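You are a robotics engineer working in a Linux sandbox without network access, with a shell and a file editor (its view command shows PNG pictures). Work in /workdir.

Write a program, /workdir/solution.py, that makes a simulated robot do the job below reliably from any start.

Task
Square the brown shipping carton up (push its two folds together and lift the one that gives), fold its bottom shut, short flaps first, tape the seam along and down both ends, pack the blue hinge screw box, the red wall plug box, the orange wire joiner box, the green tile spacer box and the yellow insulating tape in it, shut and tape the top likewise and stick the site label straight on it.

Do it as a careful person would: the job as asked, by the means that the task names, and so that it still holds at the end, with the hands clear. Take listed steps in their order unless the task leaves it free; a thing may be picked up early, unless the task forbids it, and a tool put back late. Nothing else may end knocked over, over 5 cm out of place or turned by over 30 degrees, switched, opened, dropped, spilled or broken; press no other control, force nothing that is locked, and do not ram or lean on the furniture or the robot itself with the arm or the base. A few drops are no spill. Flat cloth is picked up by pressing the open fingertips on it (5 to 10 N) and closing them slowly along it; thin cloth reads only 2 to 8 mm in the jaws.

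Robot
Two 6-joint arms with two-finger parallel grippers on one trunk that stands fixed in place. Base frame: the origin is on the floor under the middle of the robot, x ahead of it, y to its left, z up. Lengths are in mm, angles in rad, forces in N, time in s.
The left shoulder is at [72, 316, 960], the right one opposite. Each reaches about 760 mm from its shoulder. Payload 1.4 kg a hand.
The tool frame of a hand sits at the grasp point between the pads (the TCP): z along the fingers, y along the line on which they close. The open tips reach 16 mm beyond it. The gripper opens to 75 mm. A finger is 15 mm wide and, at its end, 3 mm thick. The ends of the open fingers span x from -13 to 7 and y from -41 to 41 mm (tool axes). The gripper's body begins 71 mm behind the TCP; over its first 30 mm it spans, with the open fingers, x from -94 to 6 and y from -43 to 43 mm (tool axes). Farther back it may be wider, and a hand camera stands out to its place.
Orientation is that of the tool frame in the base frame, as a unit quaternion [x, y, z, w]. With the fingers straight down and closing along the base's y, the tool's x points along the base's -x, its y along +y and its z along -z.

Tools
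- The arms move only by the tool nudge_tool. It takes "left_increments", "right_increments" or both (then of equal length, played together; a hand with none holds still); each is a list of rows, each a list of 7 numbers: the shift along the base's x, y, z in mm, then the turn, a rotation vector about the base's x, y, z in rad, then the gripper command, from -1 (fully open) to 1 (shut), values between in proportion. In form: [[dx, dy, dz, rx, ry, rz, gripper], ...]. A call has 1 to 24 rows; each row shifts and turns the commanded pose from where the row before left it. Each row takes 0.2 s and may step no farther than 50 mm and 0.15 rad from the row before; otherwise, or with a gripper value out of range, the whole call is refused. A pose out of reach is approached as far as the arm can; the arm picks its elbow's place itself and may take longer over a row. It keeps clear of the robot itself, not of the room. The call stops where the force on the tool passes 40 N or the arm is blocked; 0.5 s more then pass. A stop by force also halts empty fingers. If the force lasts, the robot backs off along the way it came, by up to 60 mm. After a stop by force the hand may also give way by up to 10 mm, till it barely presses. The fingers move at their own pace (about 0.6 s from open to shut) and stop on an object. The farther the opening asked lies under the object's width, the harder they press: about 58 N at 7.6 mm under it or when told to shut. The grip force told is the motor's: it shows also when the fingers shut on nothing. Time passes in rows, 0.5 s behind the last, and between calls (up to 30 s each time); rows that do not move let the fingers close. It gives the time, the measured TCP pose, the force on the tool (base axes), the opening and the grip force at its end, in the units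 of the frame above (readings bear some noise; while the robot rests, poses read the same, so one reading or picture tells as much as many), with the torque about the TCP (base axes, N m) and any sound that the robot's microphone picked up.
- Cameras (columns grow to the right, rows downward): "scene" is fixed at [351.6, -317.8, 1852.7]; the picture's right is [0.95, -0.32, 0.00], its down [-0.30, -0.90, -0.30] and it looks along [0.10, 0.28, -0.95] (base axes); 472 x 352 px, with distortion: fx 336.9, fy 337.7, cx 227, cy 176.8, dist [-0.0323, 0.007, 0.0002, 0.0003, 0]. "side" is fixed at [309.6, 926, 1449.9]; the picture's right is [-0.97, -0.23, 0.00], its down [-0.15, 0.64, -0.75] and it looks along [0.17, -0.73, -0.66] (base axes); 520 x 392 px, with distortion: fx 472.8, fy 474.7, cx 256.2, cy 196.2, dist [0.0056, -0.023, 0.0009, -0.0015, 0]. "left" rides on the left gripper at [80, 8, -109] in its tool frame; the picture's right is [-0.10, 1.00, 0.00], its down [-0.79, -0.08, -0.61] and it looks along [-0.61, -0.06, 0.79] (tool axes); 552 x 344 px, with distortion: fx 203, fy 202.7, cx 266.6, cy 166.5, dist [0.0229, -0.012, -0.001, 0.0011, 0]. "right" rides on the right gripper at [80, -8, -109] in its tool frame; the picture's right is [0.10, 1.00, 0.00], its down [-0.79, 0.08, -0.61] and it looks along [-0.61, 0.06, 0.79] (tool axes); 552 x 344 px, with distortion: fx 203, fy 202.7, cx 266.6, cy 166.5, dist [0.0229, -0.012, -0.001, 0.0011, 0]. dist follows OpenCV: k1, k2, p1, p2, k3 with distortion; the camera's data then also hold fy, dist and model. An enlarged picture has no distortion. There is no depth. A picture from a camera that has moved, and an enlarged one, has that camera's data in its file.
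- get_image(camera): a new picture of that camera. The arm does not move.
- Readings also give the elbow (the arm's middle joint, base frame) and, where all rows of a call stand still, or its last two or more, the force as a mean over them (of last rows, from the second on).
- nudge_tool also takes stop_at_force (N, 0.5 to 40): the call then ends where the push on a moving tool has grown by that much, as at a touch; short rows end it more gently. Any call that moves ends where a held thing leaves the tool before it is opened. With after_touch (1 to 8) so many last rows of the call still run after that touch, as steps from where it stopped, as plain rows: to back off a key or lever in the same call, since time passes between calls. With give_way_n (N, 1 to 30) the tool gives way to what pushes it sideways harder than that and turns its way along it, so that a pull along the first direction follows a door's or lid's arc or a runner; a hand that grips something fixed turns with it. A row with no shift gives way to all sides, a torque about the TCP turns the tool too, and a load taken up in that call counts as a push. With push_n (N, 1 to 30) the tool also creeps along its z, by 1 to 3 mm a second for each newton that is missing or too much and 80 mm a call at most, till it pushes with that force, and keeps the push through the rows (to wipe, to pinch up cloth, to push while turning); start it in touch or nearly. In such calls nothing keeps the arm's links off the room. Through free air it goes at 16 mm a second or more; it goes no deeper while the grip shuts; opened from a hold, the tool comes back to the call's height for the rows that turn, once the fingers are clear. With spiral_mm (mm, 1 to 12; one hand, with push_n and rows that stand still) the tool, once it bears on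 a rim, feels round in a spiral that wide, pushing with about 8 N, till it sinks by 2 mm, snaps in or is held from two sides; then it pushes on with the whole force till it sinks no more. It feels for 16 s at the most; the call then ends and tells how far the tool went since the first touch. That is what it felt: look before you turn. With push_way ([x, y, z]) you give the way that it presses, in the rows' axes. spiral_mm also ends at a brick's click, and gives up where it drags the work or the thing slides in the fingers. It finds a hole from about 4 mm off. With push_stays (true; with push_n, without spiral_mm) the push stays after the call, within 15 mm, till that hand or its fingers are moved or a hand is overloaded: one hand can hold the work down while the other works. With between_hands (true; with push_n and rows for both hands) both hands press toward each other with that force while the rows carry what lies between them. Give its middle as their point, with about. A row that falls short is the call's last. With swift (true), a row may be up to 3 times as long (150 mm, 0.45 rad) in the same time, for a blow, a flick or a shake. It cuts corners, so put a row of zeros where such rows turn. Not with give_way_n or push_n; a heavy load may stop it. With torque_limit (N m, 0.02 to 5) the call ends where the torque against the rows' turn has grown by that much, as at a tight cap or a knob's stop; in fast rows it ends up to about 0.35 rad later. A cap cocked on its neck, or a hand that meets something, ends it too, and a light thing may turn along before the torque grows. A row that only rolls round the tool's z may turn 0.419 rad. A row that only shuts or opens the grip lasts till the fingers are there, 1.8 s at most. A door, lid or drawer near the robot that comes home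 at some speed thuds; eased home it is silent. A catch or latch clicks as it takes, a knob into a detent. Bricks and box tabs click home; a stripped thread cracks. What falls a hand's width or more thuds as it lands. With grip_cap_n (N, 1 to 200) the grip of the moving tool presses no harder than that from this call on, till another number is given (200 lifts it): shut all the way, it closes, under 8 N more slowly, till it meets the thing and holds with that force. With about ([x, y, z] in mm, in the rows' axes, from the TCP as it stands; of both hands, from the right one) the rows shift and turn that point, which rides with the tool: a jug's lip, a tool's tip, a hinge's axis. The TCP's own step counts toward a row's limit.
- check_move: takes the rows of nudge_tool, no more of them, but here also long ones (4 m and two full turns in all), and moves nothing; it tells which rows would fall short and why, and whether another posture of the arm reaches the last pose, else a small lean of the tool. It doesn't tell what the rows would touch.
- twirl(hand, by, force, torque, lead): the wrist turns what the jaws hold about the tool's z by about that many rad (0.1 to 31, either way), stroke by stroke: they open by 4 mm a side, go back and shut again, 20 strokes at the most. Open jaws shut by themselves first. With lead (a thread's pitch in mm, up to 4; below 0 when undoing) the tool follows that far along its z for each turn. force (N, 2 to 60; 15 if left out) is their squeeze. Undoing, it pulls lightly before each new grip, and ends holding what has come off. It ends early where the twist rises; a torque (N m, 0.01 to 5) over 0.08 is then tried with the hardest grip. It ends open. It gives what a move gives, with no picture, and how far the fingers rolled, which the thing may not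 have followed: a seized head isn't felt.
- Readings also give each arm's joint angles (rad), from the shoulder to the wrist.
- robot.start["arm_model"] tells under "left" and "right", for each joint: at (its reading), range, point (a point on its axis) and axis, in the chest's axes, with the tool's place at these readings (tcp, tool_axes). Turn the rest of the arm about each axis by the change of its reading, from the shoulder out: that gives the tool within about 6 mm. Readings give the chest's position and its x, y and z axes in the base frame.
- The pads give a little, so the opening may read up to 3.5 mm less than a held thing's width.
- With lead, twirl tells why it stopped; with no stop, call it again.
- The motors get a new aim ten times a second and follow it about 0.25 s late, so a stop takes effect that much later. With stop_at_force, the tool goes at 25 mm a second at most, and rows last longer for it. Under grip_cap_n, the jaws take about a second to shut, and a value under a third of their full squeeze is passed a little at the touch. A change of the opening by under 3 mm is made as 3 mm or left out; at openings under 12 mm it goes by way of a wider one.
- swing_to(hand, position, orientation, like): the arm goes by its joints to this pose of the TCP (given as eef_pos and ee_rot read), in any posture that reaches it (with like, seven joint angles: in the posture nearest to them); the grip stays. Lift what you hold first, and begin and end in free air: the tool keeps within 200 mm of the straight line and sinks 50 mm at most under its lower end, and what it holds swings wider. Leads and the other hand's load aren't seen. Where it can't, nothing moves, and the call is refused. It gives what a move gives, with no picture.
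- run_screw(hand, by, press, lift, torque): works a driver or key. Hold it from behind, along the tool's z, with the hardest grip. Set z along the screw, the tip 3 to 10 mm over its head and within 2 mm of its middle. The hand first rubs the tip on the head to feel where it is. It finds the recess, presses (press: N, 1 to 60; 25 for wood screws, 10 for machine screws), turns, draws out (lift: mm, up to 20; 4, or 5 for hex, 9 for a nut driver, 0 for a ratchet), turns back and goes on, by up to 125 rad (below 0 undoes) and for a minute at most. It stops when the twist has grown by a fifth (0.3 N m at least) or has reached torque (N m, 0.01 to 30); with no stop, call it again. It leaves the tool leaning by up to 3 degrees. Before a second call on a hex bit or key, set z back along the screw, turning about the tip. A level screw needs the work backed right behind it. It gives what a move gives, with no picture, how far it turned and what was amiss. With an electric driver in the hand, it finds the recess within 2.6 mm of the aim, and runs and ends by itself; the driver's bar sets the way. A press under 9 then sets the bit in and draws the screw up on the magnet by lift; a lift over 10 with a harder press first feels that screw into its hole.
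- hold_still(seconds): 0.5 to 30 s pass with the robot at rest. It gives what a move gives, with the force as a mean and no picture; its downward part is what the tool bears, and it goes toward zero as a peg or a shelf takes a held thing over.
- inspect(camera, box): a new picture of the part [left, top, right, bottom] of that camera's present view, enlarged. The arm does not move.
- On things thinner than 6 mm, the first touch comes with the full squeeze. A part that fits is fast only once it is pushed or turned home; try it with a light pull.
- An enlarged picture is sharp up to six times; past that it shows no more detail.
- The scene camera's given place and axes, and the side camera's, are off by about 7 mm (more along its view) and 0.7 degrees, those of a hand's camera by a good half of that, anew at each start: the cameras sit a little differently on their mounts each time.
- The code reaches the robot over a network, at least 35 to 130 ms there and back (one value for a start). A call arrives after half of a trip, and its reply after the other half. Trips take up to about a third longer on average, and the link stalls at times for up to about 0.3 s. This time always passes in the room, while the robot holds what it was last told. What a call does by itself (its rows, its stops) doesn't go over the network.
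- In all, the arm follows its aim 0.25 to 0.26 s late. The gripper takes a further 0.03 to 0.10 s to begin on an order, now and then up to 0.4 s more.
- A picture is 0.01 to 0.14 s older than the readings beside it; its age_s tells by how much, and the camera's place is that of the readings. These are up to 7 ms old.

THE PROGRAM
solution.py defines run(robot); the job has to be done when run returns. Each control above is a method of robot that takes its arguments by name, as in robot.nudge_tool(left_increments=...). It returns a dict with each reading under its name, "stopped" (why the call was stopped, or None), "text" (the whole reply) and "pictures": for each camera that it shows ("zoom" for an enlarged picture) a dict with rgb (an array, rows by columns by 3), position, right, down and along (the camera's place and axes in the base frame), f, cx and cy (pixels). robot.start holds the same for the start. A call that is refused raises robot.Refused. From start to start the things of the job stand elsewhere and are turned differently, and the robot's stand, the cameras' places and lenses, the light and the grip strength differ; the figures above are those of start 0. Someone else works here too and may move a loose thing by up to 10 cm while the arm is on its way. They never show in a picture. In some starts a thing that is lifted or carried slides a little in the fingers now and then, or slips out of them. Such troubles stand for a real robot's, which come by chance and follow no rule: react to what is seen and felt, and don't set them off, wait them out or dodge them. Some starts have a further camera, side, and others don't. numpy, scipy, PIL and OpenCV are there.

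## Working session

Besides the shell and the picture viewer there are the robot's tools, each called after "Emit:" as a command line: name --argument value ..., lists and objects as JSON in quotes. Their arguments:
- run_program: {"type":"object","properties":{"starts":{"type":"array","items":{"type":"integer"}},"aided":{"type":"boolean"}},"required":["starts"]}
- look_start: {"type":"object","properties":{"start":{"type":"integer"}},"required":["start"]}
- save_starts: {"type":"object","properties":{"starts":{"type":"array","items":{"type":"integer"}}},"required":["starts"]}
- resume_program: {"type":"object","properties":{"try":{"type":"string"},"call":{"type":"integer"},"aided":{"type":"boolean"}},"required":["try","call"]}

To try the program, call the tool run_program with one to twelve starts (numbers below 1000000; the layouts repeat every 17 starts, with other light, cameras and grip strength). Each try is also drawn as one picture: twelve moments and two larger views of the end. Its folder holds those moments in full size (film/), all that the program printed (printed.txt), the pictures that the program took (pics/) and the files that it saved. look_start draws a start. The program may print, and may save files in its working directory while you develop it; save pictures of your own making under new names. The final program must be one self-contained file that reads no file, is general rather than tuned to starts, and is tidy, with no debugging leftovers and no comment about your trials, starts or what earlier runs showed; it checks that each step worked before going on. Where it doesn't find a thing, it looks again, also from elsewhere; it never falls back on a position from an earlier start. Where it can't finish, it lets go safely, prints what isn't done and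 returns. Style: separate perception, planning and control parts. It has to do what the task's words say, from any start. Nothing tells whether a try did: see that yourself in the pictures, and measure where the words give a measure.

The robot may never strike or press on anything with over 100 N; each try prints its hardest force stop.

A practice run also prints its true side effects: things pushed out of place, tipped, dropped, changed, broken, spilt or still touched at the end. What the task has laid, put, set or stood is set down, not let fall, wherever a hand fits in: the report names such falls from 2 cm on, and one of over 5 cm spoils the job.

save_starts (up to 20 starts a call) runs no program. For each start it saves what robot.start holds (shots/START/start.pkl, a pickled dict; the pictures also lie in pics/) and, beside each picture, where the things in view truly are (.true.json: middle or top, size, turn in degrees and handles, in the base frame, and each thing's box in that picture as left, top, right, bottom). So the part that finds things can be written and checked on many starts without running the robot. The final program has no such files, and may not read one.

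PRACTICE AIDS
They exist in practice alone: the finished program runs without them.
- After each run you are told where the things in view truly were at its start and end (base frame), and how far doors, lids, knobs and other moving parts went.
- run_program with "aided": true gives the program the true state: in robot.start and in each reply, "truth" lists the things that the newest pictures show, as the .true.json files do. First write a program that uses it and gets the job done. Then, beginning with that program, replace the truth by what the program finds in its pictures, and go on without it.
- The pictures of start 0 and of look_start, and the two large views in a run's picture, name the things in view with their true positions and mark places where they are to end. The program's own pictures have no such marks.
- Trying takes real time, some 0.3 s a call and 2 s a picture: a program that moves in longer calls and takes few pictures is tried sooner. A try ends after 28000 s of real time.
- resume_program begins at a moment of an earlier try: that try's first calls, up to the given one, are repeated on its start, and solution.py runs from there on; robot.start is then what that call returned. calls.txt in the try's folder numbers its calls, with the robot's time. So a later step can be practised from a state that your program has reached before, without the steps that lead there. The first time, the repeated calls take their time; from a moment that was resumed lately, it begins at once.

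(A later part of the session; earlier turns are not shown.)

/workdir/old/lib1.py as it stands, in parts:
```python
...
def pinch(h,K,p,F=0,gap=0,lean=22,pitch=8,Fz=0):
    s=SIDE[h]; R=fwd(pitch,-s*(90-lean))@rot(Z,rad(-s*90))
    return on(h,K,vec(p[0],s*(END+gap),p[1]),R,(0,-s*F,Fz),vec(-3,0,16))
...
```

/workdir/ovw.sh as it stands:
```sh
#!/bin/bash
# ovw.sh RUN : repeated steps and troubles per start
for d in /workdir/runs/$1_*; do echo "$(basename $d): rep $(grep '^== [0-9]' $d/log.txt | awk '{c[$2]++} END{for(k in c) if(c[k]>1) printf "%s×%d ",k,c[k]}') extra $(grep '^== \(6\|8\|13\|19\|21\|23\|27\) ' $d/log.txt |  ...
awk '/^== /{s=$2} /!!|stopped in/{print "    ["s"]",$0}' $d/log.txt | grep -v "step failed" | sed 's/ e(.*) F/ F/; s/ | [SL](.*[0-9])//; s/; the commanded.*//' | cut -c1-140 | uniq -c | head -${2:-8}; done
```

Emit:
run_program --starts '[243,244,245,249,251,252,256,260,261,268]' --aided true

```text
start 243: the program ran to its end; ended at 1395 s after 1075 calls; force stops 0; side effects: none; picture: runs/115_start243/film.png
truly, at the start (base frame, mm): brown shipping carton middle [370.0, 0.0, 742.0], turned -90.0 degrees; blue hinge screw box middle [293.0, 357.0, 759.0], turned 36.0 degrees; brown shipping carton inside top [325.0, 0.0, 828.0], turned -90.0 degrees; red wall plug box middle [255.0, 186.0, 760.0], turned 117.0 degrees; orange wire joiner box middle [459.0, 380.0, 758.0], turned -22.0 degrees; green tile spacer box middle [366.0, 179.0, 757.0], turned -135.0 degrees; yellow insulating tape middle [540.0, 229.0, 749.0], turned -3.0 degrees; site label middle [290.0, -515.0, 815.0], turned -90.0 degrees; brown shipping carton front bottom flap middle [276.0, 0.0, 742.0], turned to 0.0 degrees (shut 90.0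, open 0.0); brown shipping carton left bottom flap middle [280.0, 35.0, 749.0], turned to 0.0 degrees (shut 90.0, open 0.0); brown shipping carton back bottom flap middle [276.0, -170.0, 752.0], turned to 0.0 degrees (shut 90.0, open 0.0); brown shipping carton left wall middle [370.0, 35.0, 749.0], turned to 2.0 degrees (shut 90.0, open 0.0); brown shipping carton back wall middle [370.0, -170.0, 752.0], turned to 178.0 degrees (shut 90.0, open 0.0); brown shipping carton right bottom flap middle [280.0, -205.0, 745.0], turned to -0.0 degrees (shut 90.0, open 0.0); brown shipping carton left top flap middle [460.0, 35.0, 749.0], turned to 0.0 degrees (shut 90.0, open 0.0); brown shipping carton right wall middle [370.0, -205.0, 745.0], turned to 2.0 degrees (shut 90.0, open 0.0)
truly, at the end (base frame, mm): brown shipping carton middle [523.0, -15.0, 792.0], turned -89.0 degrees; blue hinge screw box middle [488.0, -87.0, 766.0], turned -90.0 degrees; brown shipping carton inside top [437.0, -16.0, 748.0], turned -89.0 degrees; red wall plug box middle [412.0, -80.0, 767.0], turned 92.0 degrees; orange wire joiner box middle [486.0, 10.0, 764.0], turned -97.0 degrees; green tile spacer box middle [406.0, 19.0, 764.0], turned 89.0 degrees; yellow insulating tape middle [450.0, -74.0, 796.0], turned -91.0 degrees; site label middle [397.0, -16.0, 846.0], turned 2.0 degrees; label feeder middle [316.0, -515.0, 777.0], turned -90.0 degrees; red tape gun middle [393.0, -378.0, 769.0], turned 3.0 degrees
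truly, parts that move: brown shipping carton front bottom flap turns from 90 (shut) to 0 (open) degrees: 0 at the start, -0.1 to 90.3 on the way, 90 at the end; brown shipping carton left bottom flap turns from 90 (shut) to 0 (open) degrees: 0 at the start, 0 to 119.2 on the way, 89.7 at the end; brown shipping carton back bottom flap turns from 90 (shut) to 0 (open) degrees: 0 at the start, -12.8 to 90.3 on the way, 90 at the end; brown shipping carton left wall turns from 90 (shut) to 0 (open) degrees: 2 at the start, 2 to 89.9 on the way, 89.5 at the end; brown shipping carton back wall turns from 90 (shut) to 0 (open) degrees: 178 at the start, 45 to 178 on the way, 90.5 at the end; brown shipping carton right bottom flap turns from 90 (shut) to 0 (open) degrees: -0 at the start, -0 to 120.8 on the way, 89.7 at the end; brown shipping carton left top flap turns from 90 (shut) to 0 (open) degrees: 0 at the start, 0 to 121.3 on the way, 89.9 at the end; brown shipping carton right wall turns from 90 (shut) to 0 (open) degrees: 2 at the start, 2 to 135 on the way, 89.5 at the end
reached the end, cpu 105

start 244: the program ran to its end; ended at 1162 s after 843 calls; force stops 0; side effects: none; picture: runs/115_start244/film.png
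truly, at the start (base frame, mm): brown shipping carton middle [381.0, 43.0, 742.0], turned -83.0 degrees; blue hinge screw box middle [375.0, 400.0, 759.0], turned -103.0 degrees; brown shipping carton inside top [337.0, 38.0, 828.0], turned -83.0 degrees; red wall plug box middle [339.0, 281.0, 760.0], turned -111.0 degrees; orange wire joiner box middle [573.0, 176.0, 758.0], turned 96.0 degrees; green tile spacer box middle [454.0, 230.0, 757.0], turned 12.0 degrees; yellow insulating tape middle [524.0, 382.0, 749.0], turned 116.0 degrees; site label middle [334.0, -505.0, 815.0], turned -113.0 degrees; brown shipping carton back bottom flap middle [308.0, -137.0, 752.0], turned to 0.0 degrees (shut 90.0, open 0.0); brown shipping carton front bottom flap middle [288.0, 32.0, 742.0], turned to 0.0 degrees (shut 90.0, open 0.0); brown shipping carton left bottom flap middle [288.0, 67.0, 749.0], turned to 0.0 degrees (shut 90.0, open 0.0); brown shipping carton back wall middle [401.0, -126.0, 752.0], turned to 178.0 degrees (shut 90.0, open 0.0); brown shipping carton left wall middle [377.0, 78.0, 749.0], turned to 2.0 degrees (shut 90.0, open 0.0); brown shipping carton back top flap middle [495.0, -114.0, 752.0], turned to 0.0 degrees (shut 90.0, open 0.0); brown shipping carton left top flap middle [466.0, 89.0, 749.0], turned to 0.0 degrees (shut 90.0, open 0.0); brown shipping carton front top flap middle [474.0, 54.0, 742.0], turned to 0.0 degrees (shut 90.0, open 0.0)
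truly, at the end (base frame, mm): brown shipping carton middle [514.0, -15.0, 792.0], turned -89.0 degrees; blue hinge screw box middle [476.0, -80.0, 766.0], turned 88.0 degrees; brown shipping carton inside top [427.0, -16.0, 748.0], turned -89.0 degrees; red wall plug box middle [401.0, -73.0, 767.0], turned 91.0 degrees; orange wire joiner box middle [478.0, 11.0, 764.0], turned -101.0 degrees; green tile spacer box middle [393.0, 26.0, 764.0], turned -92.0 degrees; yellow insulating tape middle [441.0, -75.0, 796.0], turned 100.0 degrees; site label middle [388.0, -19.0, 845.0], turned 1.0 degrees; label feeder middle [358.0, -515.0, 777.0], turned -113.0 degrees; red tape gun middle [456.0, -346.0, 769.0], turned 0.0 degrees
truly, parts that move: brown shipping carton back bottom flap turns from 90 (shut) to 0 (open) degrees: 0 at the start, -12.3 to 90.3 on the way, 90 at the end; brown shipping carton front bottom flap turns from 90 (shut) to 0 (open) degrees: 0 at the start, -0.1 to 90.3 on the way, 90 at the end; brown shipping carton left bottom flap turns from 90 (shut) to 0 (open) degrees: 0 at the start, -0.3 to 120.6 on the way, 89.7 at the end; brown shipping carton back wall turns from 90 (shut) to 0 (open) degrees: 178 at the start, 45 to 178 on the way, 90 at the end; brown shipping carton left wall turns from 90 (shut) to 0 (open) degrees: 2 at the start, 2 to 90.1 on the way, 90 at the end; brown shipping carton back top flap turns from 90 (shut) to 0 (open) degrees: 0 at the start, -0.9 to 90.3 on the way, 90 at the end; brown shipping carton left top flap turns from 90 (shut) to 0 (open) degrees: 0 at the start, 0 to 115.6 on the way, 89.8 at the end; brown shipping carton front top flap turns from 90 (shut) to 0 (open) degrees: 0 at the start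, -9 to 90.3 on the way, 90.1 at the end
reached the end, cpu 88

start 245: the program ran to its end; ended at 1240 s after 866 calls; force stops 0; side effects: none; picture: runs/115_start245/film.png
truly, at the start (base frame, mm): brown shipping carton middle [463.0, 18.0, 742.0], turned -107.0 degrees; blue hinge screw box middle [353.0, 405.0, 759.0], turned 166.0 degrees; brown shipping carton inside top [421.0, 31.0, 828.0], turned -107.0 degrees; red wall plug box middle [424.0, 232.0, 760.0], turned -176.0 degrees; orange wire joiner box middle [457.0, 330.0, 758.0], turned 107.0 degrees; green tile spacer box middle [617.0, 207.0, 757.0], turned -137.0 degrees; yellow insulating tape middle [557.0, 375.0, 749.0], turned -154.0 degrees; site label middle [349.0, -523.0, 815.0], turned -104.0 degrees; label feeder middle [374.0, -529.0, 777.0], turned -104.0 degrees; red tape gun middle [496.0, -359.0, 769.0], turned -5.0 degrees; brown shipping carton right wall middle [403.0, -178.0, 745.0], turned to 2.0 degrees (shut 90.0, open 0.0); brown shipping carton right bottom flap middle [317.0, -151.0, 745.0], turned to -0.0 degrees (shut 90.0, open 0.0); brown shipping carton back wall middle [414.0, -144.0, 752.0], turned to 178.0 degrees (shut 90.0, open 0.0); brown shipping carton back bottom flap middle [324.0, -117.0, 752.0], turned to 0.0 degrees (shut 90.0, open 0.0); brown shipping carton back top flap middle [503.0, -172.0, 752.0], turned to 0.0 degrees (shut 90.0, open 0.0)
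truly, at the end (base frame, mm): brown shipping carton middle [523.0, -11.0, 792.0], turned -91.0 degrees; blue hinge screw box middle [482.0, -75.0, 766.0], turned 88.0 degrees; brown shipping carton inside top [436.0, -9.0, 748.0], turned -91.0 degrees; red wall plug box middle [407.0, -76.0, 767.0], turned 90.0 degrees; orange wire joiner box middle [489.0, 15.0, 764.0], turned 84.0 degrees; green tile spacer box middle [408.0, 18.0, 764.0], turned 88.0 degrees; yellow insulating tape middle [445.0, -69.0, 796.0], turned -172.0 degrees; site label middle [397.0, -10.0, 846.0], turned -1.0 degrees; label feeder middle [374.0, -529.0, 777.0], turned -104.0 degrees; red tape gun middle [499.0, -367.0, 769.0], turned -5.0 degrees
truly, parts that move: brown shipping carton right wall turns from 90 (shut) to 0 (open) degrees: 2 at the start, 2 to 135 on the way, 87.8 at the end; brown shipping carton right bottom flap turns from 90 (shut) to 0 (open) degrees: -0 at the start, -0 to 120.6 on the way, 89.7 at the end; brown shipping carton back wall turns from 90 (shut) to 0 (open) degrees: 178 at the start, 45 to 178 on the way, 92.2 at the end; brown shipping carton back bottom flap turns from 90 (shut) to 0 (open) degrees: 0 at the start, -12.7 to 90.3 on the way, 90 at the end; brown shipping carton back top flap turns from 90 (shut) to 0 (open) degrees: 0 at the start, -2 to 90.3 on the way, 90.1 at the end; brown shipping carton left bottom flap turns from 90 (shut) to 0 (open) degrees: 0 at the start, -0.3 to 121.2 on the way, 89.7 at the end; brown shipping carton left wall turns from 90 (shut) to 0 (open) degrees: 2 at the start, 2 to 89.7 on the way, 87.8 at the end; brown shipping carton front bottom flap turns from 90 (shut) to 0 (open) degrees: 0 at the start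, -0.1 to 90.3 on the way, 90 at the end
reached the end, cpu 89

start 249: the program ran to its end; ended at 1113 s after 835 calls; force stops 0; side effects: none; picture: runs/115_start249/film.png
truly, at the start (base frame, mm): brown shipping carton middle [420.0, 0.0, 742.0], turned -90.0 degrees; blue hinge screw box middle [291.0, 390.0, 759.0], turned -43.0 degrees; brown shipping carton inside top [375.0, 0.0, 828.0], turned -90.0 degrees; red wall plug box middle [340.0, 195.0, 760.0], turned -2.0 degrees; orange wire joiner box middle [301.0, 267.0, 758.0], turned -178.0 degrees; green tile spacer box middle [478.0, 179.0, 757.0], turned -174.0 degrees; yellow insulating tape middle [590.0, 227.0, 749.0], turned 121.0 degrees; site label middle [340.0, -515.0, 815.0], turned -90.0 degrees; label feeder middle [366.0, -515.0, 777.0], turned -90.0 degrees; brown shipping carton left bottom flap middle [330.0, 35.0, 749.0], turned to 0.0 degrees (shut 90.0, open 0.0); red tape gun middle [444.0, -391.0, 769.0], turned 2.0 degrees; brown shipping carton left wall middle [420.0, 35.0, 749.0], turned to 2.0 degrees (shut 90.0, open 0.0); brown shipping carton front bottom flap middle [326.0, 0.0, 742.0], turned to 0.0 degrees (shut 90.0, open 0.0); brown shipping carton right bottom flap middle [330.0, -205.0, 745.0], turned to -0.0 degrees (shut 90.0, open 0.0); brown shipping carton left top flap middle [510.0, 35.0, 749.0], turned to 0.0 degrees (shut 90.0, open 0.0); brown shipping carton back bottom flap middle [326.0, -170.0, 752.0], turned to 0.0 degrees (shut 90.0, open 0.0)
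truly, at the end (base frame, mm): brown shipping carton middle [527.0, -10.0, 792.0], turned -92.0 degrees; blue hinge screw box middle [488.0, -74.0, 766.0], turned -92.0 degrees; brown shipping carton inside top [441.0, -7.0, 748.0], turned -92.0 degrees; red wall plug box middle [408.0, -70.0, 767.0], turned -89.0 degrees; orange wire joiner box middle [491.0, 16.0, 764.0], turned 81.0 degrees; green tile spacer box middle [410.0, 21.0, 764.0], turned 91.0 degrees; yellow insulating tape middle [447.0, -66.0, 796.0], turned 99.0 degrees; site label middle [398.0, -8.0, 845.0], turned -2.0 degrees; label feeder middle [366.0, -515.0, 777.0], turned -90.0 degrees; red tape gun middle [450.0, -377.0, 769.0], turned 3.0 degrees
truly, parts that move: brown shipping carton left bottom flap turns from 90 (shut) to 0 (open) degrees: 0 at the start, -0.3 to 122.3 on the way, 89.7 at the end; brown shipping carton left wall turns from 90 (shut) to 0 (open) degrees: 2 at the start, 2 to 90.2 on the way, 88.2 at the end; brown shipping carton front bottom flap turns from 90 (shut) to 0 (open) degrees: 0 at the start, -1 to 90.3 on the way, 90 at the end; brown shipping carton right bottom flap turns from 90 (shut) to 0 (open) degrees: -0 at the start, -0 to 118.2 on the way, 89.7 at the end; brown shipping carton left top flap turns from 90 (shut) to 0 (open) degrees: 0 at the start, 0 to 121.1 on the way, 89.8 at the end; brown shipping carton back bottom flap turns from 90 (shut) to 0 (open) degrees: 0 at the start, -13.7 to 90.3 on the way, 90 at the end; brown shipping carton back wall turns from 90 (shut) to 0 (open) degrees: 178 at the start, 45 to 178 on the way, 91.8 at the end; brown shipping carton back top flap turns from 90 (shut) to 0 (open) degrees: 0 at the start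, -2.5 to 90.3 on the way, 90.1 at the end
reached the end, cpu 82

start 251: the program ran to its end; ended at 403 s after 277 calls; force stops 0; side effects: none; picture: runs/115_start251/film.png
truly, at the start (base frame, mm): brown shipping carton middle [370.0, 0.0, 742.0], turned -90.0 degrees; blue hinge screw box middle [246.0, 322.0, 759.0], turned -175.0 degrees; brown shipping carton inside top [325.0, 0.0, 828.0], turned -90.0 degrees; red wall plug box middle [274.0, 216.0, 760.0], turned -159.0 degrees; orange wire joiner box middle [346.0, 375.0, 758.0], turned 93.0 degrees; green tile spacer box middle [393.0, 260.0, 757.0], turned -102.0 degrees; yellow insulating tape middle [517.0, 308.0, 749.0], turned -164.0 degrees; site label middle [290.0, -515.0, 815.0], turned -90.0 degrees; brown shipping carton back bottom flap middle [276.0, -170.0, 752.0], turned to 0.0 degrees (shut 90.0, open 0.0); brown shipping carton back wall middle [370.0, -170.0, 752.0], turned to 178.0 degrees (shut 90.0, open 0.0); brown shipping carton front bottom flap middle [276.0, 0.0, 742.0], turned to 0.0 degrees (shut 90.0, open 0.0); brown shipping carton right bottom flap middle [280.0, -205.0, 745.0], turned to -0.0 degrees (shut 90.0, open 0.0); brown shipping carton right wall middle [370.0, -205.0, 745.0], turned to 2.0 degrees (shut 90.0, open 0.0); brown shipping carton left bottom flap middle [280.0, 35.0, 749.0], turned to 0.0 degrees (shut 90.0, open 0.0); brown shipping carton left wall middle [370.0, 35.0, 749.0], turned to 2.0 degrees (shut 90.0, open 0.0); brown shipping carton back top flap middle [464.0, -170.0, 752.0], turned to 0.0 degrees (shut 90.0, open 0.0)
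truly, at the end (base frame, mm): brown shipping carton middle [342.0, -9.0, 876.0], turned -94.0 degrees; blue hinge screw box middle [246.0, 322.0, 759.0], turned -175.0 degrees; brown shipping carton inside top [428.0, -14.0, 921.0], turned -94.0 degrees; red wall plug box middle [274.0, 216.0, 760.0], turned -159.0 degrees; orange wire joiner box middle [346.0, 375.0, 758.0], turned 93.0 degrees; green tile spacer box middle [571.0, 256.0, 757.0], turned -91.0 degrees; yellow insulating tape middle [517.0, 308.0, 749.0], turned -164.0 degrees; site label middle [290.0, -515.0, 815.0], turned -90.0 degrees; label feeder middle [316.0, -515.0, 777.0], turned -90.0 degrees; red tape gun middle [410.0, -435.0, 769.0], turned -30.0 degrees; brown shipping carton right wall middle [420.0, -139.0, 876.0], turned to 87.6 degrees (shut 90.0, open 0.0); brown shipping carton right bottom flap middle [424.0, -103.0, 946.0], turned to 58.5 degrees (shut 90.0, open 0.0)
truly, parts that move: brown shipping carton back bottom flap turns from 90 (shut) to 0 (open) degrees: 0 at the start, -12.3 to 0.3 on the way, 0.1 at the end; brown shipping carton back wall turns from 90 (shut) to 0 (open) degrees: 178 at the start, 45 to 178 on the way, 92.4 at the end; brown shipping carton front bottom flap turns from 90 (shut) to 0 (open) degrees: 0 at the start, -1.5 to 0.4 on the way, -1.4 at the end; brown shipping carton right bottom flap turns from 90 (shut) to 0 (open) degrees: -0 at the start, -0 to 113.7 on the way, 58.5 at the end; brown shipping carton right wall turns from 90 (shut) to 0 (open) degrees: 2 at the start, 2 to 135 on the way, 87.6 at the end; brown shipping carton left bottom flap turns from 90 (shut) to 0 (open) degrees: 0 at the start, 0 to 117.3 on the way, 61.1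 at the end; brown shipping carton left wall turns from 90 (shut) to 0 (open) degrees: 2 at the start, 2 to 89.4 on the way, 87.6 at the end; brown shipping carton back top flap turns from 90 (shut) to 0 (open) degrees: 0 at the start, 0 to 0.3 on the way, 0.2 at the end
gave up at 9 folding the bottom's long flaps the left hand does not reach there

start 252: the program ran to its end; ended at 1097 s after 831 calls; force stops 0; side effects: none; picture: runs/115_start252/film.png
truly, at the start (base frame, mm): brown shipping carton middle [393.0, -15.0, 742.0], turned -82.0 degrees; blue hinge screw box middle [431.0, 293.0, 759.0], turned 123.0 degrees; brown shipping carton inside top [349.0, -21.0, 828.0], turned -82.0 degrees; red wall plug box middle [434.0, 170.0, 760.0], turned -9.0 degrees; orange wire joiner box middle [330.0, 293.0, 758.0], turned 76.0 degrees; green tile spacer box middle [567.0, 261.0, 757.0], turned -98.0 degrees; yellow insulating tape middle [699.0, 267.0, 749.0], turned 84.0 degrees; site label middle [353.0, -528.0, 815.0], turned -120.0 degrees; brown shipping carton back bottom flap middle [324.0, -196.0, 752.0], turned to 0.0 degrees (shut 90.0, open 0.0); brown shipping carton front bottom flap middle [300.0, -28.0, 742.0], turned to 0.0 degrees (shut 90.0, open 0.0); brown shipping carton back wall middle [416.0, -183.0, 752.0], turned to 178.0 degrees (shut 90.0, open 0.0); brown shipping carton left bottom flap middle [299.0, 7.0, 749.0], turned to 0.0 degrees (shut 90.0, open 0.0); brown shipping carton left wall middle [388.0, 20.0, 749.0], turned to 2.0 degrees (shut 90.0, open 0.0); brown shipping carton back top flap middle [509.0, -170.0, 752.0], turned to 0.0 degrees (shut 90.0, open 0.0); brown shipping carton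 front top flap middle [486.0, -2.0, 742.0], turned to 0.0 degrees (shut 90.0, open 0.0); brown shipping carton left top flap middle [477.0, 32.0, 749.0], turned to 0.0 degrees (shut 90.0, open 0.0)
truly, at the end (base frame, mm): brown shipping carton middle [526.0, -9.0, 792.0], turned -90.0 degrees; blue hinge screw box middle [485.0, -77.0, 766.0], turned 89.0 degrees; brown shipping carton inside top [439.0, -8.0, 748.0], turned -90.0 degrees; red wall plug box middle [412.0, -81.0, 767.0], turned -90.0 degrees; orange wire joiner box middle [492.0, 17.0, 764.0], turned 82.0 degrees; green tile spacer box middle [410.0, 17.0, 763.0], turned -90.0 degrees; yellow insulating tape middle [450.0, -68.0, 796.0], turned 10.0 degrees; site label middle [401.0, -7.0, 845.0], turned -1.0 degrees; label feeder middle [376.0, -541.0, 777.0], turned -120.0 degrees; red tape gun middle [457.0, -369.0, 769.0], turned -2.0 degrees
truly, parts that move: brown shipping carton back bottom flap turns from 90 (shut) to 0 (open) degrees: 0 at the start, -13.8 to 90.3 on the way, 90 at the end; brown shipping carton front bottom flap turns from 90 (shut) to 0 (open) degrees: 0 at the start, -4.6 to 90.3 on the way, 90 at the end; brown shipping carton back wall turns from 90 (shut) to 0 (open) degrees: 178 at the start, 45 to 178 on the way, 91.5 at the end; brown shipping carton left bottom flap turns from 90 (shut) to 0 (open) degrees: 0 at the start, 0 to 121.6 on the way, 89.7 at the end; brown shipping carton left wall turns from 90 (shut) to 0 (open) degrees: 2 at the start, 2 to 89.9 on the way, 88.5 at the end; brown shipping carton back top flap turns from 90 (shut) to 0 (open) degrees: 0 at the start, -2.1 to 90.3 on the way, 90 at the end; brown shipping carton front top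 flap turns from 90 (shut) to 0 (open) degrees: 0 at the start, -9.6 to 90.3 on the way, 90.1 at the end; brown shipping carton left top flap turns from 90 (shut) to 0 (open) degrees: 0 at the start, 0 to 120.5 on the way, 89.8 at the end
reached the end, cpu 83

start 256: the program ran to its end; ended at 1258 s after 926 calls; force stops 0; side effects: none; picture: runs/115_start256/film.png
truly, at the start (base frame, mm): brown shipping carton middle [470.0, 50.0, 742.0], turned -90.0 degrees; blue hinge screw box middle [350.0, 421.0, 759.0], turned -91.0 degrees; brown shipping carton inside top [425.0, 50.0, 828.0], turned -90.0 degrees; red wall plug box middle [390.0, 245.0, 760.0], turned -2.0 degrees; orange wire joiner box middle [492.0, 441.0, 758.0], turned -33.0 degrees; green tile spacer box middle [606.0, 247.0, 757.0], turned 48.0 degrees; yellow insulating tape middle [635.0, 362.0, 749.0], turned -11.0 degrees; site label middle [390.0, -465.0, 815.0], turned -90.0 degrees; brown shipping carton back bottom flap middle [376.0, -120.0, 752.0], turned to 0.0 degrees (shut 90.0, open 0.0); brown shipping carton front bottom flap middle [376.0, 50.0, 742.0], turned to 0.0 degrees (shut 90.0, open 0.0); brown shipping carton left bottom flap middle [380.0, 85.0, 749.0], turned to 0.0 degrees (shut 90.0, open 0.0); brown shipping carton back wall middle [470.0, -120.0, 752.0], turned to 178.0 degrees (shut 90.0, open 0.0); brown shipping carton left wall middle [470.0, 85.0, 749.0], turned to 2.0 degrees (shut 90.0, open 0.0); brown shipping carton back top flap middle [564.0, -120.0, 752.0], turned to 0.0 degrees (shut 90.0, open 0.0); brown shipping carton front top flap middle [564.0, 50.0, 742.0], turned to 0.0 degrees (shut 90.0, open 0.0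); brown shipping carton left top flap middle [560.0, 85.0, 749.0], turned to 0.0 degrees (shut 90.0, open 0.0)
truly, at the end (base frame, mm): brown shipping carton middle [529.0, -10.0, 792.0], turned -91.0 degrees; blue hinge screw box middle [486.0, -77.0, 766.0], turned 88.0 degrees; brown shipping carton inside top [442.0, -8.0, 748.0], turned -91.0 degrees; red wall plug box middle [412.0, -81.0, 767.0], turned -89.0 degrees; orange wire joiner box middle [490.0, 15.0, 764.0], turned 86.0 degrees; green tile spacer box middle [410.0, 27.0, 764.0], turned -91.0 degrees; yellow insulating tape middle [450.0, -71.0, 796.0], turned -73.0 degrees; site label middle [403.0, -11.0, 846.0], turned 0.0 degrees; label feeder middle [416.0, -465.0, 777.0], turned -90.0 degrees; red tape gun middle [499.0, -331.0, 769.0], turned 2.0 degrees
truly, parts that move: brown shipping carton back bottom flap turns from 90 (shut) to 0 (open) degrees: 0 at the start, -14.1 to 90.3 on the way, 90 at the end; brown shipping carton front bottom flap turns from 90 (shut) to 0 (open) degrees: 0 at the start, -0.1 to 90.3 on the way, 90 at the end; brown shipping carton left bottom flap turns from 90 (shut) to 0 (open) degrees: 0 at the start, 0 to 121.9 on the way, 89.7 at the end; brown shipping carton back wall turns from 90 (shut) to 0 (open) degrees: 178 at the start, 45 to 178 on the way, 91 at the end; brown shipping carton left wall turns from 90 (shut) to 0 (open) degrees: 2 at the start, 2 to 89.8 on the way, 89 at the end; brown shipping carton back top flap turns from 90 (shut) to 0 (open) degrees: 0 at the start, -1 to 90.3 on the way, 90.2 at the end; brown shipping carton front top flap turns from 90 (shut) to 0 (open) degrees: 0 at the start, -9.2 to 90.3 on the way, 90.2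 at the end; brown shipping carton left top flap turns from 90 (shut) to 0 (open) degrees: 0 at the start, 0 to 121.1 on the way, 89.9 at the end
reached the end, cpu 96

start 260: the program ran to its end; ended at 1212 s after 896 calls; force stops 0; side effects: none; picture: runs/115_start260/film.png
truly, at the start (base frame, mm): brown shipping carton middle [370.0, 0.0, 742.0], turned -90.0 degrees; blue hinge screw box middle [293.0, 357.0, 759.0], turned 36.0 degrees; brown shipping carton inside top [325.0, 0.0, 828.0], turned -90.0 degrees; red wall plug box middle [255.0, 186.0, 760.0], turned 117.0 degrees; orange wire joiner box middle [459.0, 380.0, 758.0], turned -22.0 degrees; green tile spacer box middle [366.0, 179.0, 757.0], turned -135.0 degrees; yellow insulating tape middle [540.0, 229.0, 749.0], turned -3.0 degrees; site label middle [290.0, -515.0, 815.0], turned -90.0 degrees; label feeder middle [316.0, -515.0, 777.0], turned -90.0 degrees; red tape gun middle [394.0, -391.0, 769.0], turned 2.0 degrees; brown shipping carton right bottom flap middle [280.0, -205.0, 745.0], turned to -0.0 degrees (shut 90.0, open 0.0); brown shipping carton right wall middle [370.0, -205.0, 745.0], turned to 2.0 degrees (shut 90.0, open 0.0); brown shipping carton back bottom flap middle [276.0, -170.0, 752.0], turned to 0.0 degrees (shut 90.0, open 0.0); brown shipping carton back wall middle [370.0, -170.0, 752.0], turned to 178.0 degrees (shut 90.0, open 0.0); brown shipping carton back top flap middle [464.0, -170.0, 752.0], turned to 0.0 degrees (shut 90.0, open 0.0)
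truly, at the end (base frame, mm): brown shipping carton middle [522.0, -23.0, 792.0], turned -91.0 degrees; blue hinge screw box middle [490.0, -62.0, 766.0], turned -89.0 degrees; brown shipping carton inside top [435.0, -22.0, 748.0], turned -91.0 degrees; red wall plug box middle [411.0, -87.0, 767.0], turned 90.0 degrees; orange wire joiner box middle [490.0, 18.0, 783.0], turned -89.0 degrees; green tile spacer box middle [408.0, 12.0, 764.0], turned 87.0 degrees; yellow insulating tape middle [450.0, -83.0, 796.0], turned 2.0 degrees; site label middle [396.0, -18.0, 845.0], turned 0.0 degrees; label feeder middle [316.0, -515.0, 777.0], turned -90.0 degrees; red tape gun middle [393.0, -378.0, 769.0], turned 3.0 degrees
truly, parts that move: brown shipping carton right bottom flap turns from 90 (shut) to 0 (open) degrees: -0 at the start, -0 to 122.7 on the way, 89.7 at the end; brown shipping carton right wall turns from 90 (shut) to 0 (open) degrees: 2 at the start, 2 to 135 on the way, 90 at the end; brown shipping carton back bottom flap turns from 90 (shut) to 0 (open) degrees: 0 at the start, -14.7 to 90.3 on the way, 90 at the end; brown shipping carton back wall turns from 90 (shut) to 0 (open) degrees: 178 at the start, 45 to 178 on the way, 90 at the end; brown shipping carton back top flap turns from 90 (shut) to 0 (open) degrees: 0 at the start, -0.8 to 90.3 on the way, 90.1 at the end; brown shipping carton left wall turns from 90 (shut) to 0 (open) degrees: 2 at the start, 2 to 90.2 on the way, 90.1 at the end; brown shipping carton left top flap turns from 90 (shut) to 0 (open) degrees: 0 at the start, -1.2 to 114.2 on the way, 89.8 at the end; brown shipping carton left bottom flap turns from 90 (shut) to 0 (open) degrees: 0 at the start, 0 to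 121.1 on the way, 89.7 at the end
reached the end, cpu 94

start 261: the program ran to its end; ended at 1090 s after 823 calls; force stops 0; side effects: none; picture: runs/115_start261/film.png
truly, at the start (base frame, mm): brown shipping carton middle [381.0, 43.0, 742.0], turned -83.0 degrees; blue hinge screw box middle [375.0, 400.0, 759.0], turned -103.0 degrees; brown shipping carton inside top [337.0, 38.0, 828.0], turned -83.0 degrees; red wall plug box middle [339.0, 281.0, 760.0], turned -111.0 degrees; orange wire joiner box middle [573.0, 176.0, 758.0], turned 96.0 degrees; green tile spacer box middle [454.0, 230.0, 757.0], turned 12.0 degrees; yellow insulating tape middle [524.0, 382.0, 749.0], turned 116.0 degrees; site label middle [334.0, -505.0, 815.0], turned -113.0 degrees; brown shipping carton back bottom flap middle [308.0, -137.0, 752.0], turned to 0.0 degrees (shut 90.0, open 0.0); brown shipping carton front bottom flap middle [288.0, 32.0, 742.0], turned to 0.0 degrees (shut 90.0, open 0.0); brown shipping carton left bottom flap middle [288.0, 67.0, 749.0], turned to 0.0 degrees (shut 90.0, open 0.0); brown shipping carton back wall middle [401.0, -126.0, 752.0], turned to 178.0 degrees (shut 90.0, open 0.0); brown shipping carton left wall middle [377.0, 78.0, 749.0], turned to 2.0 degrees (shut 90.0, open 0.0); brown shipping carton back top flap middle [495.0, -114.0, 752.0], turned to 0.0 degrees (shut 90.0, open 0.0); brown shipping carton front top flap middle [474.0, 54.0, 742.0], turned to 0.0 degrees (shut 90.0, open 0.0); brown shipping carton left top flap middle [466.0, 89.0, 749.0], turned to 0.0 degrees (shut 90.0, open 0.0)
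truly, at the end (base frame, mm): brown shipping carton middle [515.0, -15.0, 792.0], turned -91.0 degrees; brown shipping carton inside top [429.0, -14.0, 748.0], turned -91.0 degrees; red wall plug box middle [398.0, -82.0, 767.0], turned 89.0 degrees; orange wire joiner box middle [482.0, 9.0, 764.0], turned -103.0 degrees; green tile spacer box middle [403.0, 14.0, 764.0], turned -90.0 degrees; yellow insulating tape middle [436.0, -75.0, 796.0], turned 99.0 degrees; site label middle [387.0, -17.0, 845.0], turned -1.0 degrees; label feeder middle [358.0, -515.0, 777.0], turned -113.0 degrees; red tape gun middle [454.0, -347.0, 769.0], turned -1.0 degrees
truly, parts that move: brown shipping carton back bottom flap turns from 90 (shut) to 0 (open) degrees: 0 at the start, -12.9 to 90.3 on the way, 90 at the end; brown shipping carton front bottom flap turns from 90 (shut) to 0 (open) degrees: 0 at the start, -0.2 to 90.3 on the way, 90 at the end; brown shipping carton left bottom flap turns from 90 (shut) to 0 (open) degrees: 0 at the start, 0 to 122.4 on the way, 89.7 at the end; brown shipping carton back wall turns from 90 (shut) to 0 (open) degrees: 178 at the start, 45 to 178 on the way, 92.2 at the end; brown shipping carton left wall turns from 90 (shut) to 0 (open) degrees: 2 at the start, 2 to 89.3 on the way, 87.8 at the end; brown shipping carton back top flap turns from 90 (shut) to 0 (open) degrees: 0 at the start, -1.1 to 90.3 on the way, 90.1 at the end; brown shipping carton front top flap turns from 90 (shut) to 0 (open) degrees: 0 at the start, -9.2 to 90.3 on the way, 90.1 at the end; brown shipping carton left top flap turns from 90 (shut) to 0 (open) degrees: 0 at the start, -0.1 to 122.3 on the way, 89.9 at the end
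reached the end, cpu 86

start 268: the program ran to its end; ended at 1179 s after 897 calls; force stops 0; side effects: none; picture: runs/115_start268/film.png
truly, at the start (base frame, mm): brown shipping carton middle [370.0, 0.0, 742.0], turned -90.0 degrees; blue hinge screw box middle [246.0, 322.0, 759.0], turned -175.0 degrees; brown shipping carton inside top [325.0, 0.0, 828.0], turned -90.0 degrees; red wall plug box middle [274.0, 216.0, 760.0], turned -159.0 degrees; orange wire joiner box middle [346.0, 375.0, 758.0], turned 93.0 degrees; green tile spacer box middle [393.0, 260.0, 757.0], turned -102.0 degrees; yellow insulating tape middle [517.0, 308.0, 749.0], turned -164.0 degrees; site label middle [290.0, -515.0, 815.0], turned -90.0 degrees; label feeder middle [316.0, -515.0, 777.0], turned -90.0 degrees; red tape gun middle [394.0, -391.0, 769.0], turned 2.0 degrees; brown shipping carton right bottom flap middle [280.0, -205.0, 745.0], turned to -0.0 degrees (shut 90.0, open 0.0); brown shipping carton right wall middle [370.0, -205.0, 745.0], turned to 2.0 degrees (shut 90.0, open 0.0); brown shipping carton back bottom flap middle [276.0, -170.0, 752.0], turned to 0.0 degrees (shut 90.0, open 0.0); brown shipping carton back wall middle [370.0, -170.0, 752.0], turned to 178.0 degrees (shut 90.0, open 0.0); brown shipping carton right top flap middle [460.0, -205.0, 745.0], turned to -0.0 degrees (shut 90.0, open 0.0); brown shipping carton left wall middle [370.0, 35.0, 749.0], turned to 2.0 degrees (shut 90.0, open 0.0)
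truly, at the end (base frame, mm): brown shipping carton middle [519.0, -10.0, 792.0], turned -90.0 degrees; blue hinge screw box middle [483.0, -81.0, 766.0], turned 89.0 degrees; brown shipping carton inside top [433.0, -10.0, 748.0], turned -90.0 degrees; red wall plug box middle [406.0, -74.0, 767.0], turned 89.0 degrees; orange wire joiner box middle [483.0, 19.0, 765.0], turned 89.0 degrees; green tile spacer box middle [407.0, 18.0, 764.0], turned -91.0 degrees; yellow insulating tape middle [445.0, -72.0, 796.0], turned 149.0 degrees; site label middle [394.0, -8.0, 845.0], turned 0.0 degrees; label feeder middle [316.0, -515.0, 777.0], turned -90.0 degrees; red tape gun middle [391.0, -377.0, 769.0], turned 3.0 degrees
truly, parts that move: brown shipping carton right bottom flap turns from 90 (shut) to 0 (open) degrees: -0 at the start, -0 to 120.4 on the way, 89.7 at the end; brown shipping carton right wall turns from 90 (shut) to 0 (open) degrees: 2 at the start, 2 to 135 on the way, 88.5 at the end; brown shipping carton back bottom flap turns from 90 (shut) to 0 (open) degrees: 0 at the start, -13.3 to 90.3 on the way, 90 at the end; brown shipping carton back wall turns from 90 (shut) to 0 (open) degrees: 178 at the start, 45 to 178 on the way, 91.5 at the end; brown shipping carton right top flap turns from 90 (shut) to 0 (open) degrees: -0 at the start, -1.5 to 111.6 on the way, 89.9 at the end; brown shipping carton left wall turns from 90 (shut) to 0 (open) degrees: 2 at the start, 2 to 89.4 on the way, 88.5 at the end; brown shipping carton back top flap turns from 90 (shut) to 0 (open) degrees: 0 at the start, -1.4 to 90.3 on the way, 90.1 at the end; brown shipping carton left top flap turns from 90 (shut) to 0 (open) degrees: 0 at the start, 0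 to 120.3 on the way, 89.9 at the end
reached the end, cpu 100
```

```bash
cd /workdir
for d in runs/115_start*; do echo -n "$(basename $d) "; grep -h "LABEL" $d/log.txt | grep -v "at .* False" | cut -c9-90 | paste - - - | cut -c1-150; done; ./ovw.sh 115 2>&1 | cut -c1-200 | head -40; awk '/^== /{on=($2>=8)} on' runs/115_start251/log.txt | cut -c1-210 | tail -42
```

```text
115_start243  pitch, azimuth (35, 10)	 seen off (0 -1 0) -0.8 true (-38 3) yaw -1	 at (-40 0) yaw 1 True
115_start244  pitch, azimuth (35, 10)	 seen off (-0 -1 0) -0.6 true (-37 -1) yaw -1	 at (-39 -3) yaw 0 True
115_start245  pitch, azimuth (35, 0)	 seen off (0 -3 0) -0.7 true (-35 1) yaw -1	 at (-39 -1) yaw 0 True
115_start249  pitch, azimuth (26, 20)	 seen off (0 0 0) 0.3 true (-42 5) yaw 0	 at (-43 -1) yaw 0 True
115_start251 115_start252  pitch, azimuth (26, 10)	 seen off (0 0 0) -0.5 true (-38 4) yaw -1	 at (-38 1) yaw -1 True
115_start256  pitch, azimuth (35, 0)	 seen off (0 -2 0) -0.6 true (-36 0) yaw -1	 at (-39 -3) yaw 1 True
115_start260  pitch, azimuth (35, 10)	 seen off (0 0 0) -0.6 true (-37 4) yaw -1	 at (-39 4) yaw 1 True
115_start261  pitch, azimuth (35, 10)	 seen off (0 -6 0) -2.3 true (-33 -3) yaw -4	 at (-42 -3) yaw 0 True
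115_start268  pitch, azimuth (30, 10)	 seen off (0 1 0) 0.0 true (-39 5) yaw -1	 at (-39 2) yaw 0 True
115_start243: rep 14×5 15×2 25×2  extra  0 thud
      1     [14] #422 pick_up:10 L(281 332 810) F(-1 0 -1) w36.4 stopped in row 5 (left hand): the held thing left the tool
      1     [14] #463 pick_up:10 L(290 348 815) F(2 1 -1) w43.1 stopped in row 5 (left hand): the held thing left the tool
      1     [14]    !! TROUBLE at set_down:11 the blue hinge screw box has slipped from the fingers
      1     [15] #577 pick_up:10 L(247 215 814) F(1 -0 0) w25.9 stopped in row 5 (left hand): the held thing left the tool
115_start244: rep  extra  0 thud
115_start245: rep 1×2 17×2  extra  0 thud
115_start249: rep  extra  0 thud
115_start251: rep 1×3 9×4  extra  0 thud
      1     [1]    !! TROUBLE at slide_flat_carton:5 the right hand does not reach there
      1     [1]    !! carton seen wrongly
      1     [2]    !! carton seen wrongly
      4     [9]    !! TROUBLE at fold_long_flaps:10 the left hand does not reach there
115_start252: rep  extra  0 thud
115_start256: rep 16×3 17×2  extra  0 thud
      1     [16] #475 pick_up:10 L(511 426 815) F(-4 -1 -0) w28.2 stopped in row 6 (left hand): the held thing left the tool
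115_start260: rep 16×2  extra 19  0 thud
115_start261: rep  extra  0 thud
115_start268: rep 14×2 15×3  extra  0 thud
      1     [15] #509 pick_up:10 L(426 396 817) F(2 1 -1) w37.3 stopped in row 5 (left hand): the held thing left the tool
   !! step failed: the left hand does not reach there
#220 wait:1
#222 recover:10 L(283 514 1063) e(2 -1 -1) F(-0 0 -1) w33.9
#224 recover:10 R(386 50 981) e(-1 -2 -5) F(2 1 0) w0.0
#226 recover:11 L(283 514 1064) e(1 -1 0) F(-1 0 0) w49.0
#228 recover:15 R(386 18 1013) e(-3 1 -5) F(-3 -0 -2) w0.0
#230 recover:16 R(296 -517 1053) e(-1 0 -1) F(0 -0 -1) w0.0
   SEEN S(433 -15) y-3.6 s-3 (-3 0 60 59)  TRUE S(428 -19) y-4.0 s-2 (-1 0 61 58) fits (1.14) 1 1.14
== 9 folding the bottom's long flaps (resume at 230, t=356)
#233 fold_long_flaps:8 L(284 514 1064) e(2 -2 1) F(1 0 0) w33.6 R(296 -517 1053) e(-1 0 -1) F(0 -0 1) w0.0
#235 fold_long_flaps:9 R(388 52 985) e(-4 -3 -2) F(-2 -0 -1) w0.0
   !! TROUBLE at fold_long_flaps:10 the left hand does not reach there
   !! step failed: the left hand does not reach there
#237 wait:1
#239 recover:10 L(286 512 1064) e(2 -1 0) F(1 1 0) w33.6
#242 recover:11 L(286 512 1064) e(2 -1 0) F(-0 -0 -0) w48.6
#244 recover:16 R(300 -514 1053) e(3 3 -1) F(1 -1 1) w0.0
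   SEEN S(433 -16) y-3.6 s-3 (-3 0 59 59)  TRUE S(428 -19) y-4.0 s-2 (-1 0 61 58) fits (1.14) 1 1.14
== 9 folding the bottom's long flaps (resume at 244, t=371)
#247 fold_long_flaps:8 L(285 512 1065) e(2 -2 1) F(0 0 1) w33.6 R(298 -515 1054) e(1 2 -1) F(-0 0 -0) w0.0
#249 fold_long_flaps:9 R(392 53 987) e(0 -2 -0) F(1 0 -0) w0.0
   !! TROUBLE at fold_long_flaps:10 the left hand does not reach there
   !! step failed: the left hand does not reach there
#251 wait:1
#253 recover:10 L(286 511 1065) e(1 -1 0) F(0 -0 0) w33.6
#255 recover:10 R(391 54 987) e(-0 0 1) F(-1 0 -0) w0.0
#257 recover:11 L(287 511 1064) e(2 -1 -1) F(-0 -1 -1) w48.6
#259 recover:16 L(282 514 1064) e(3 -3 1) F(1 -0 2) w48.6
#261 recover:16 R(299 -518 1056) e(2 -0 1) F(0 1 0) w0.0
   SEEN S(432 -16) y-3.7 s-2 (-3 0 59 59)  TRUE S(428 -19) y-4.0 s-2 (-1 0 61 58) fits (1.15) 1 1.15
== 9 folding the bottom's long flaps (resume at 261, t=387)
#264 fold_long_flaps:8 L(281 514 1064) e(2 -2 1) F(0 0 1) w33.6 R(298 -519 1056) e(1 -1 1) F(1 0 1) w0.0
#266 fold_long_flaps:9 R(390 51 988) e(-2 -3 1) F(-3 -1 -1) w0.0
   !! TROUBLE at fold_long_flaps:10 the left hand does not reach there
   !! step failed: the left hand does not reach there
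#268 wait:1
#270 recover:10 L(283 512 1064) e(1 -1 0) F(0 -0 0) w33.6
#272 recover:10 R(389 53 988) e(-0 -0 -0) F(0 1 -0) w0.0
#274 recover:11 L(283 512 1064) e(1 -2 0) F(-0 0 0) w48.6
#276 recover:16 R(298 -518 1054) e(1 -1 -1) F(1 -0 1) w0.0
   SEEN S(432 -15) y-3.6 s-3 (-3 0 59 59)  TRUE S(428 -19) y-4.0 s-2 (-1 0 61 58) fits (1.15) 1 1.15
GAVE UP the left hand does not reach there
```

```bash
cd /workdir && cat > /tmp/f.sh <<'EOF'
#!/bin/bash
# print named top-level functions
for n in "$@"; do awk -v n="$n" '$0 ~ "^def "n"\\("{on=1;print;next} on&&/^(def|class|#|[A-Z_]+ =)/{on=0} on&&NF' /workdir/src/[a-y]_*.py; done
EOF
chmod +x /tmp/f.sh; /tmp/f.sh fold_long_flaps place_carton in_place placed_well; grep -n "setting the carton in place" src/q_run.py | head -3; awk '/def travel/{on=1} on&&n++<22' src/n_work.py; awk '/^== /{on=($2>=1&&$2<=9)} on' runs/115_start251/log.txt | cut -c1-170 | grep -v "^#" | head -40
```

```text
def fold_long_flaps(w):
    """The right hand keeps the short flaps down while the left one folds the far flap on to them; then the near flap."""
    if w.attempt:
        w.try_out(PLACING)
    arms, carton = w.arms, w.carton()
    K, shut = carton.pose, carton.but(upper=(LONG_FLAP_REST, LONG_FLAP_REST, 84, 84))
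    start = max(0, carton.upper[FAR])
    if start < 40:
        arms.grip({'left': 34, 'right': 0})
        w.travel('right', bridging(K, 55))
        w.travel('left', on_far_flap_end(K, start).moved(50 * K.R[:, 1]))
        w.expect(shut, shut.with_flaps({NEAR: 0}), shut.with_flaps({NEAR: 0, FAR: 25}))
        arms.move({'right': bridging(K, 2, 6), 'left': on_far_flap_end(K, start)}, step=14)
        hold_short_flaps_down(arms, K)
        arms.grip({'left': 0}, cap=25, rows=5)
        require(arms.width('left') > 0.8, 'the far flap is not between the fingers')
        arms.go('left', [on_far_flap_end(K, angle, True) for angle in (3, 10, 18, 26, 34, 38) if angle > start], step=12, turn=4.5)
        arms.go('right', [bridging(K, 50).moved(-10 * Y), bridging(K, 60).moved(vec(-6, -110, 0))])
        arms.go('left', [on_far_flap_end(K, angle, True) for angle in (48, 58, 66)], step=12, turn=4.5)
        w.suppose(shut.with_flaps({NEAR: carton.upper[NEAR], FAR: 66}))
        w.travel('right', on_far_flap(K, 66, 25))
        arms.go('right', on_far_flap(K, 66, press=6), step=8)
        arms.opening['left'] = 16
        arms.go('left', [on_far_flap_end(K, 66)] * 3, loose=True)
        arms.go('left', on_far_flap_end(K, 66).backed(65), step=15, loose=True)
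    else:
        arms.grip({'right': 0})
        w.travel('right', on_far_flap(K, start, 25))
        w.expect(shut)
        arms.go('right', on_far_flap(K, start, press=3), step=8)
    arms.go('right', [on_far_flap(K, 78, press=6), on_far_flap(K, 90, press=14)], step=10)
    w.suppose(shut.with_flaps({NEAR: carton.upper[NEAR], FAR: 90}))
    start = max(0, carton.upper[NEAR])
    arms.grip({'left': 0})
    w.travel('left', on_near_flap(K, start, 22))
    arms.go('left', on_near_flap(K, start), step=8)
    way = [folding_near_flap(K, angle) for angle in np.linspace(start, 90, 13)[1:]]
    arms.move({hand: [poses[hand] for poses in way] for hand in HANDS}, step=15)
    arms.move({'left': [on_near_flap(K, 90), on_near_flap(K, 70, 8), on_near_flap(K, 50, 25)],
               'right': [on_far_flap(K, 90), on_far_flap(K, 70, 8), on_far_flap(K, 50, 25)]}, step=15)
    w.suppose(shut)
    def travel(self, hand, goal, boxes=None):
        """Takes a hand to a pose, or its arm to joint angles, round all that is in the way."""
        start, end = self.arms.joints(hand), self.arms.model[hand].joints(goal) if isinstance(goal, Pose) else goal
        require(joint_margin(end) > -0.05, 'the %s hand does not reach there' % hand)
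        if np.abs(end - start).max() > 0.03 or isinstance(goal, Pose):
            self.arms.go(hand, self.space(hand, boxes).poses(start, end), step=48, turn=8.4)

    def face(self, hand, points, normal=Z):
        """Takes a hand to where its camera sees points on a surface well."""
        self.travel(hand, self.space(hand).viewpoint(self.eyes.lenses[hand], points + 3 * normal, normal, self.arms.moves))

    def look(self, hand, points, normal=Z, enlarged=True):
        self.face(hand, points, normal)
        return self.eyes.picture(hand, np.vstack([points + 15, points - 15]) if enlarged else None)

    def see(self, hand, points, normal=Z):
        """An enlarged picture of points on a face: by the scene camera if it has them in plain sight, else by the hand."""
        eye = self.eyes.scene.p
        if unit(eye - points[0]) @ normal > 0.6 and in_sight(eye, points + 3 * normal, self.room.boxes(), self.eyes.hidden()).all():
            return self.eyes.picture('scene', np.vstack([points + 15, points - 15]))
        return self.look(hand, points, normal)

== 1 sliding the flat carton within reach (resume at 63, t=76)
   !! TROUBLE at slide_flat_carton:5 the right hand does not reach there
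   !! step failed: the right hand does not reach there
   SEEN L(373 238) y-0.1 s-88 (0 0 0 0)  TRUE L(370 0) y0.0 s-88 (0 0 0 -0) fits (0.65 0.65 0.63 0.65) 130 1.04
   !! carton seen wrongly
== 1 sliding the flat carton within reach (resume at 77, t=99)
   SEEN L(456 -100) y0.3 s-88 (0 0 0 0)  TRUE L(452 -101) y0.0 s-88 (0 0 0 -0) fits (0.72 0.69 0.83 0.80) 23 1.26
== 1 sliding the flat carton within reach (resume at 98, t=155)
   SEEN L(490 54) y-0.6 s-88 (0 0 0 0)  TRUE L(485 52) y0.0 s-88 (0 0 0 -0) fits (1.15 0.77) 2 1.15
== 2 squaring the carton up (resume at 115, t=188)
   SEEN L(495 62) y-0.6 s-54 (0 0 0 0)  TRUE L(491 58) y-1.0 s-54 (-0 0 0 0) fits (1.05 0.62) 2 1.05
   SEEN L(495 75) y-0.1 s-4 (0 0 0 0)  TRUE L(491 59) y0.0 s-1 (-0 0 0 0) fits (1.12 1.06 0.69 0.58) 5 1.12
   !! carton seen wrongly
== 3 standing it bottom up (resume at 158, t=248)
   SEEN S(442 -14) y-1.1 s-3 (-2 1 0 -2)  TRUE S(437 -19) y-1.0 s-3 (-0 0 0 0) fits (1.15 0.84) 2 1.15
== 5 folding the bottom's left flap (resume at 181, t=282)
   SEEN S(441 -7) y-1.3 s-2 (-3 1 59 -1)  TRUE S(437 -9) y-1.0 s-2 (-2 0 61 0) fits (1.13 1.12 0.92) 3 1.13
== 7 folding the bottom's right flap (resume at 198, t=310)
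   SEEN S(432 -16) y-3.7 s-3 (-3 0 60 60)  TRUE S(428 -19) y-4.0 s-2 (-1 0 61 58) fits (1.13 1.13 1.02) 3 1.13
== 9 folding the bottom's long flaps (resume at 213, t=336)
   !! TROUBLE at fold_long_flaps:10 the left hand does not reach there
   !! step failed: the left hand does not reach there
   SEEN S(433 -15) y-3.6 s-3 (-3 0 60 59)  TRUE S(428 -19) y-4.0 s-2 (-1 0 61 58) fits (1.14) 1 1.14
== 9 folding the bottom's long flaps (resume at 230, t=356)
   !! TROUBLE at fold_long_flaps:10 the left hand does not reach there
   !! step failed: the left hand does not reach there
   SEEN S(433 -16) y-3.6 s-3 (-3 0 59 59)  TRUE S(428 -19) y-4.0 s-2 (-1 0 61 58) fits (1.14) 1 1.14
== 9 folding the bottom's long flaps (resume at 244, t=371)
   !! TROUBLE at fold_long_flaps:10 the left hand does not reach there
   !! step failed: the left hand does not reach there
   SEEN S(432 -16) y-3.7 s-2 (-3 0 59 59)  TRUE S(428 -19) y-4.0 s-2 (-1 0 61 58) fits (1.15) 1 1.15
== 9 folding the bottom's long flaps (resume at 261, t=387)
   !! TROUBLE at fold_long_flaps:10 the left hand does not reach there
   !! step failed: the left hand does not reach there
   SEEN S(432 -15) y-3.6 s-3 (-3 0 59 59)  TRUE S(428 -19) y-4.0 s-2 (-1 0 61 58) fits (1.15) 1 1.15
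GAVE UP the left hand does not reach there
```

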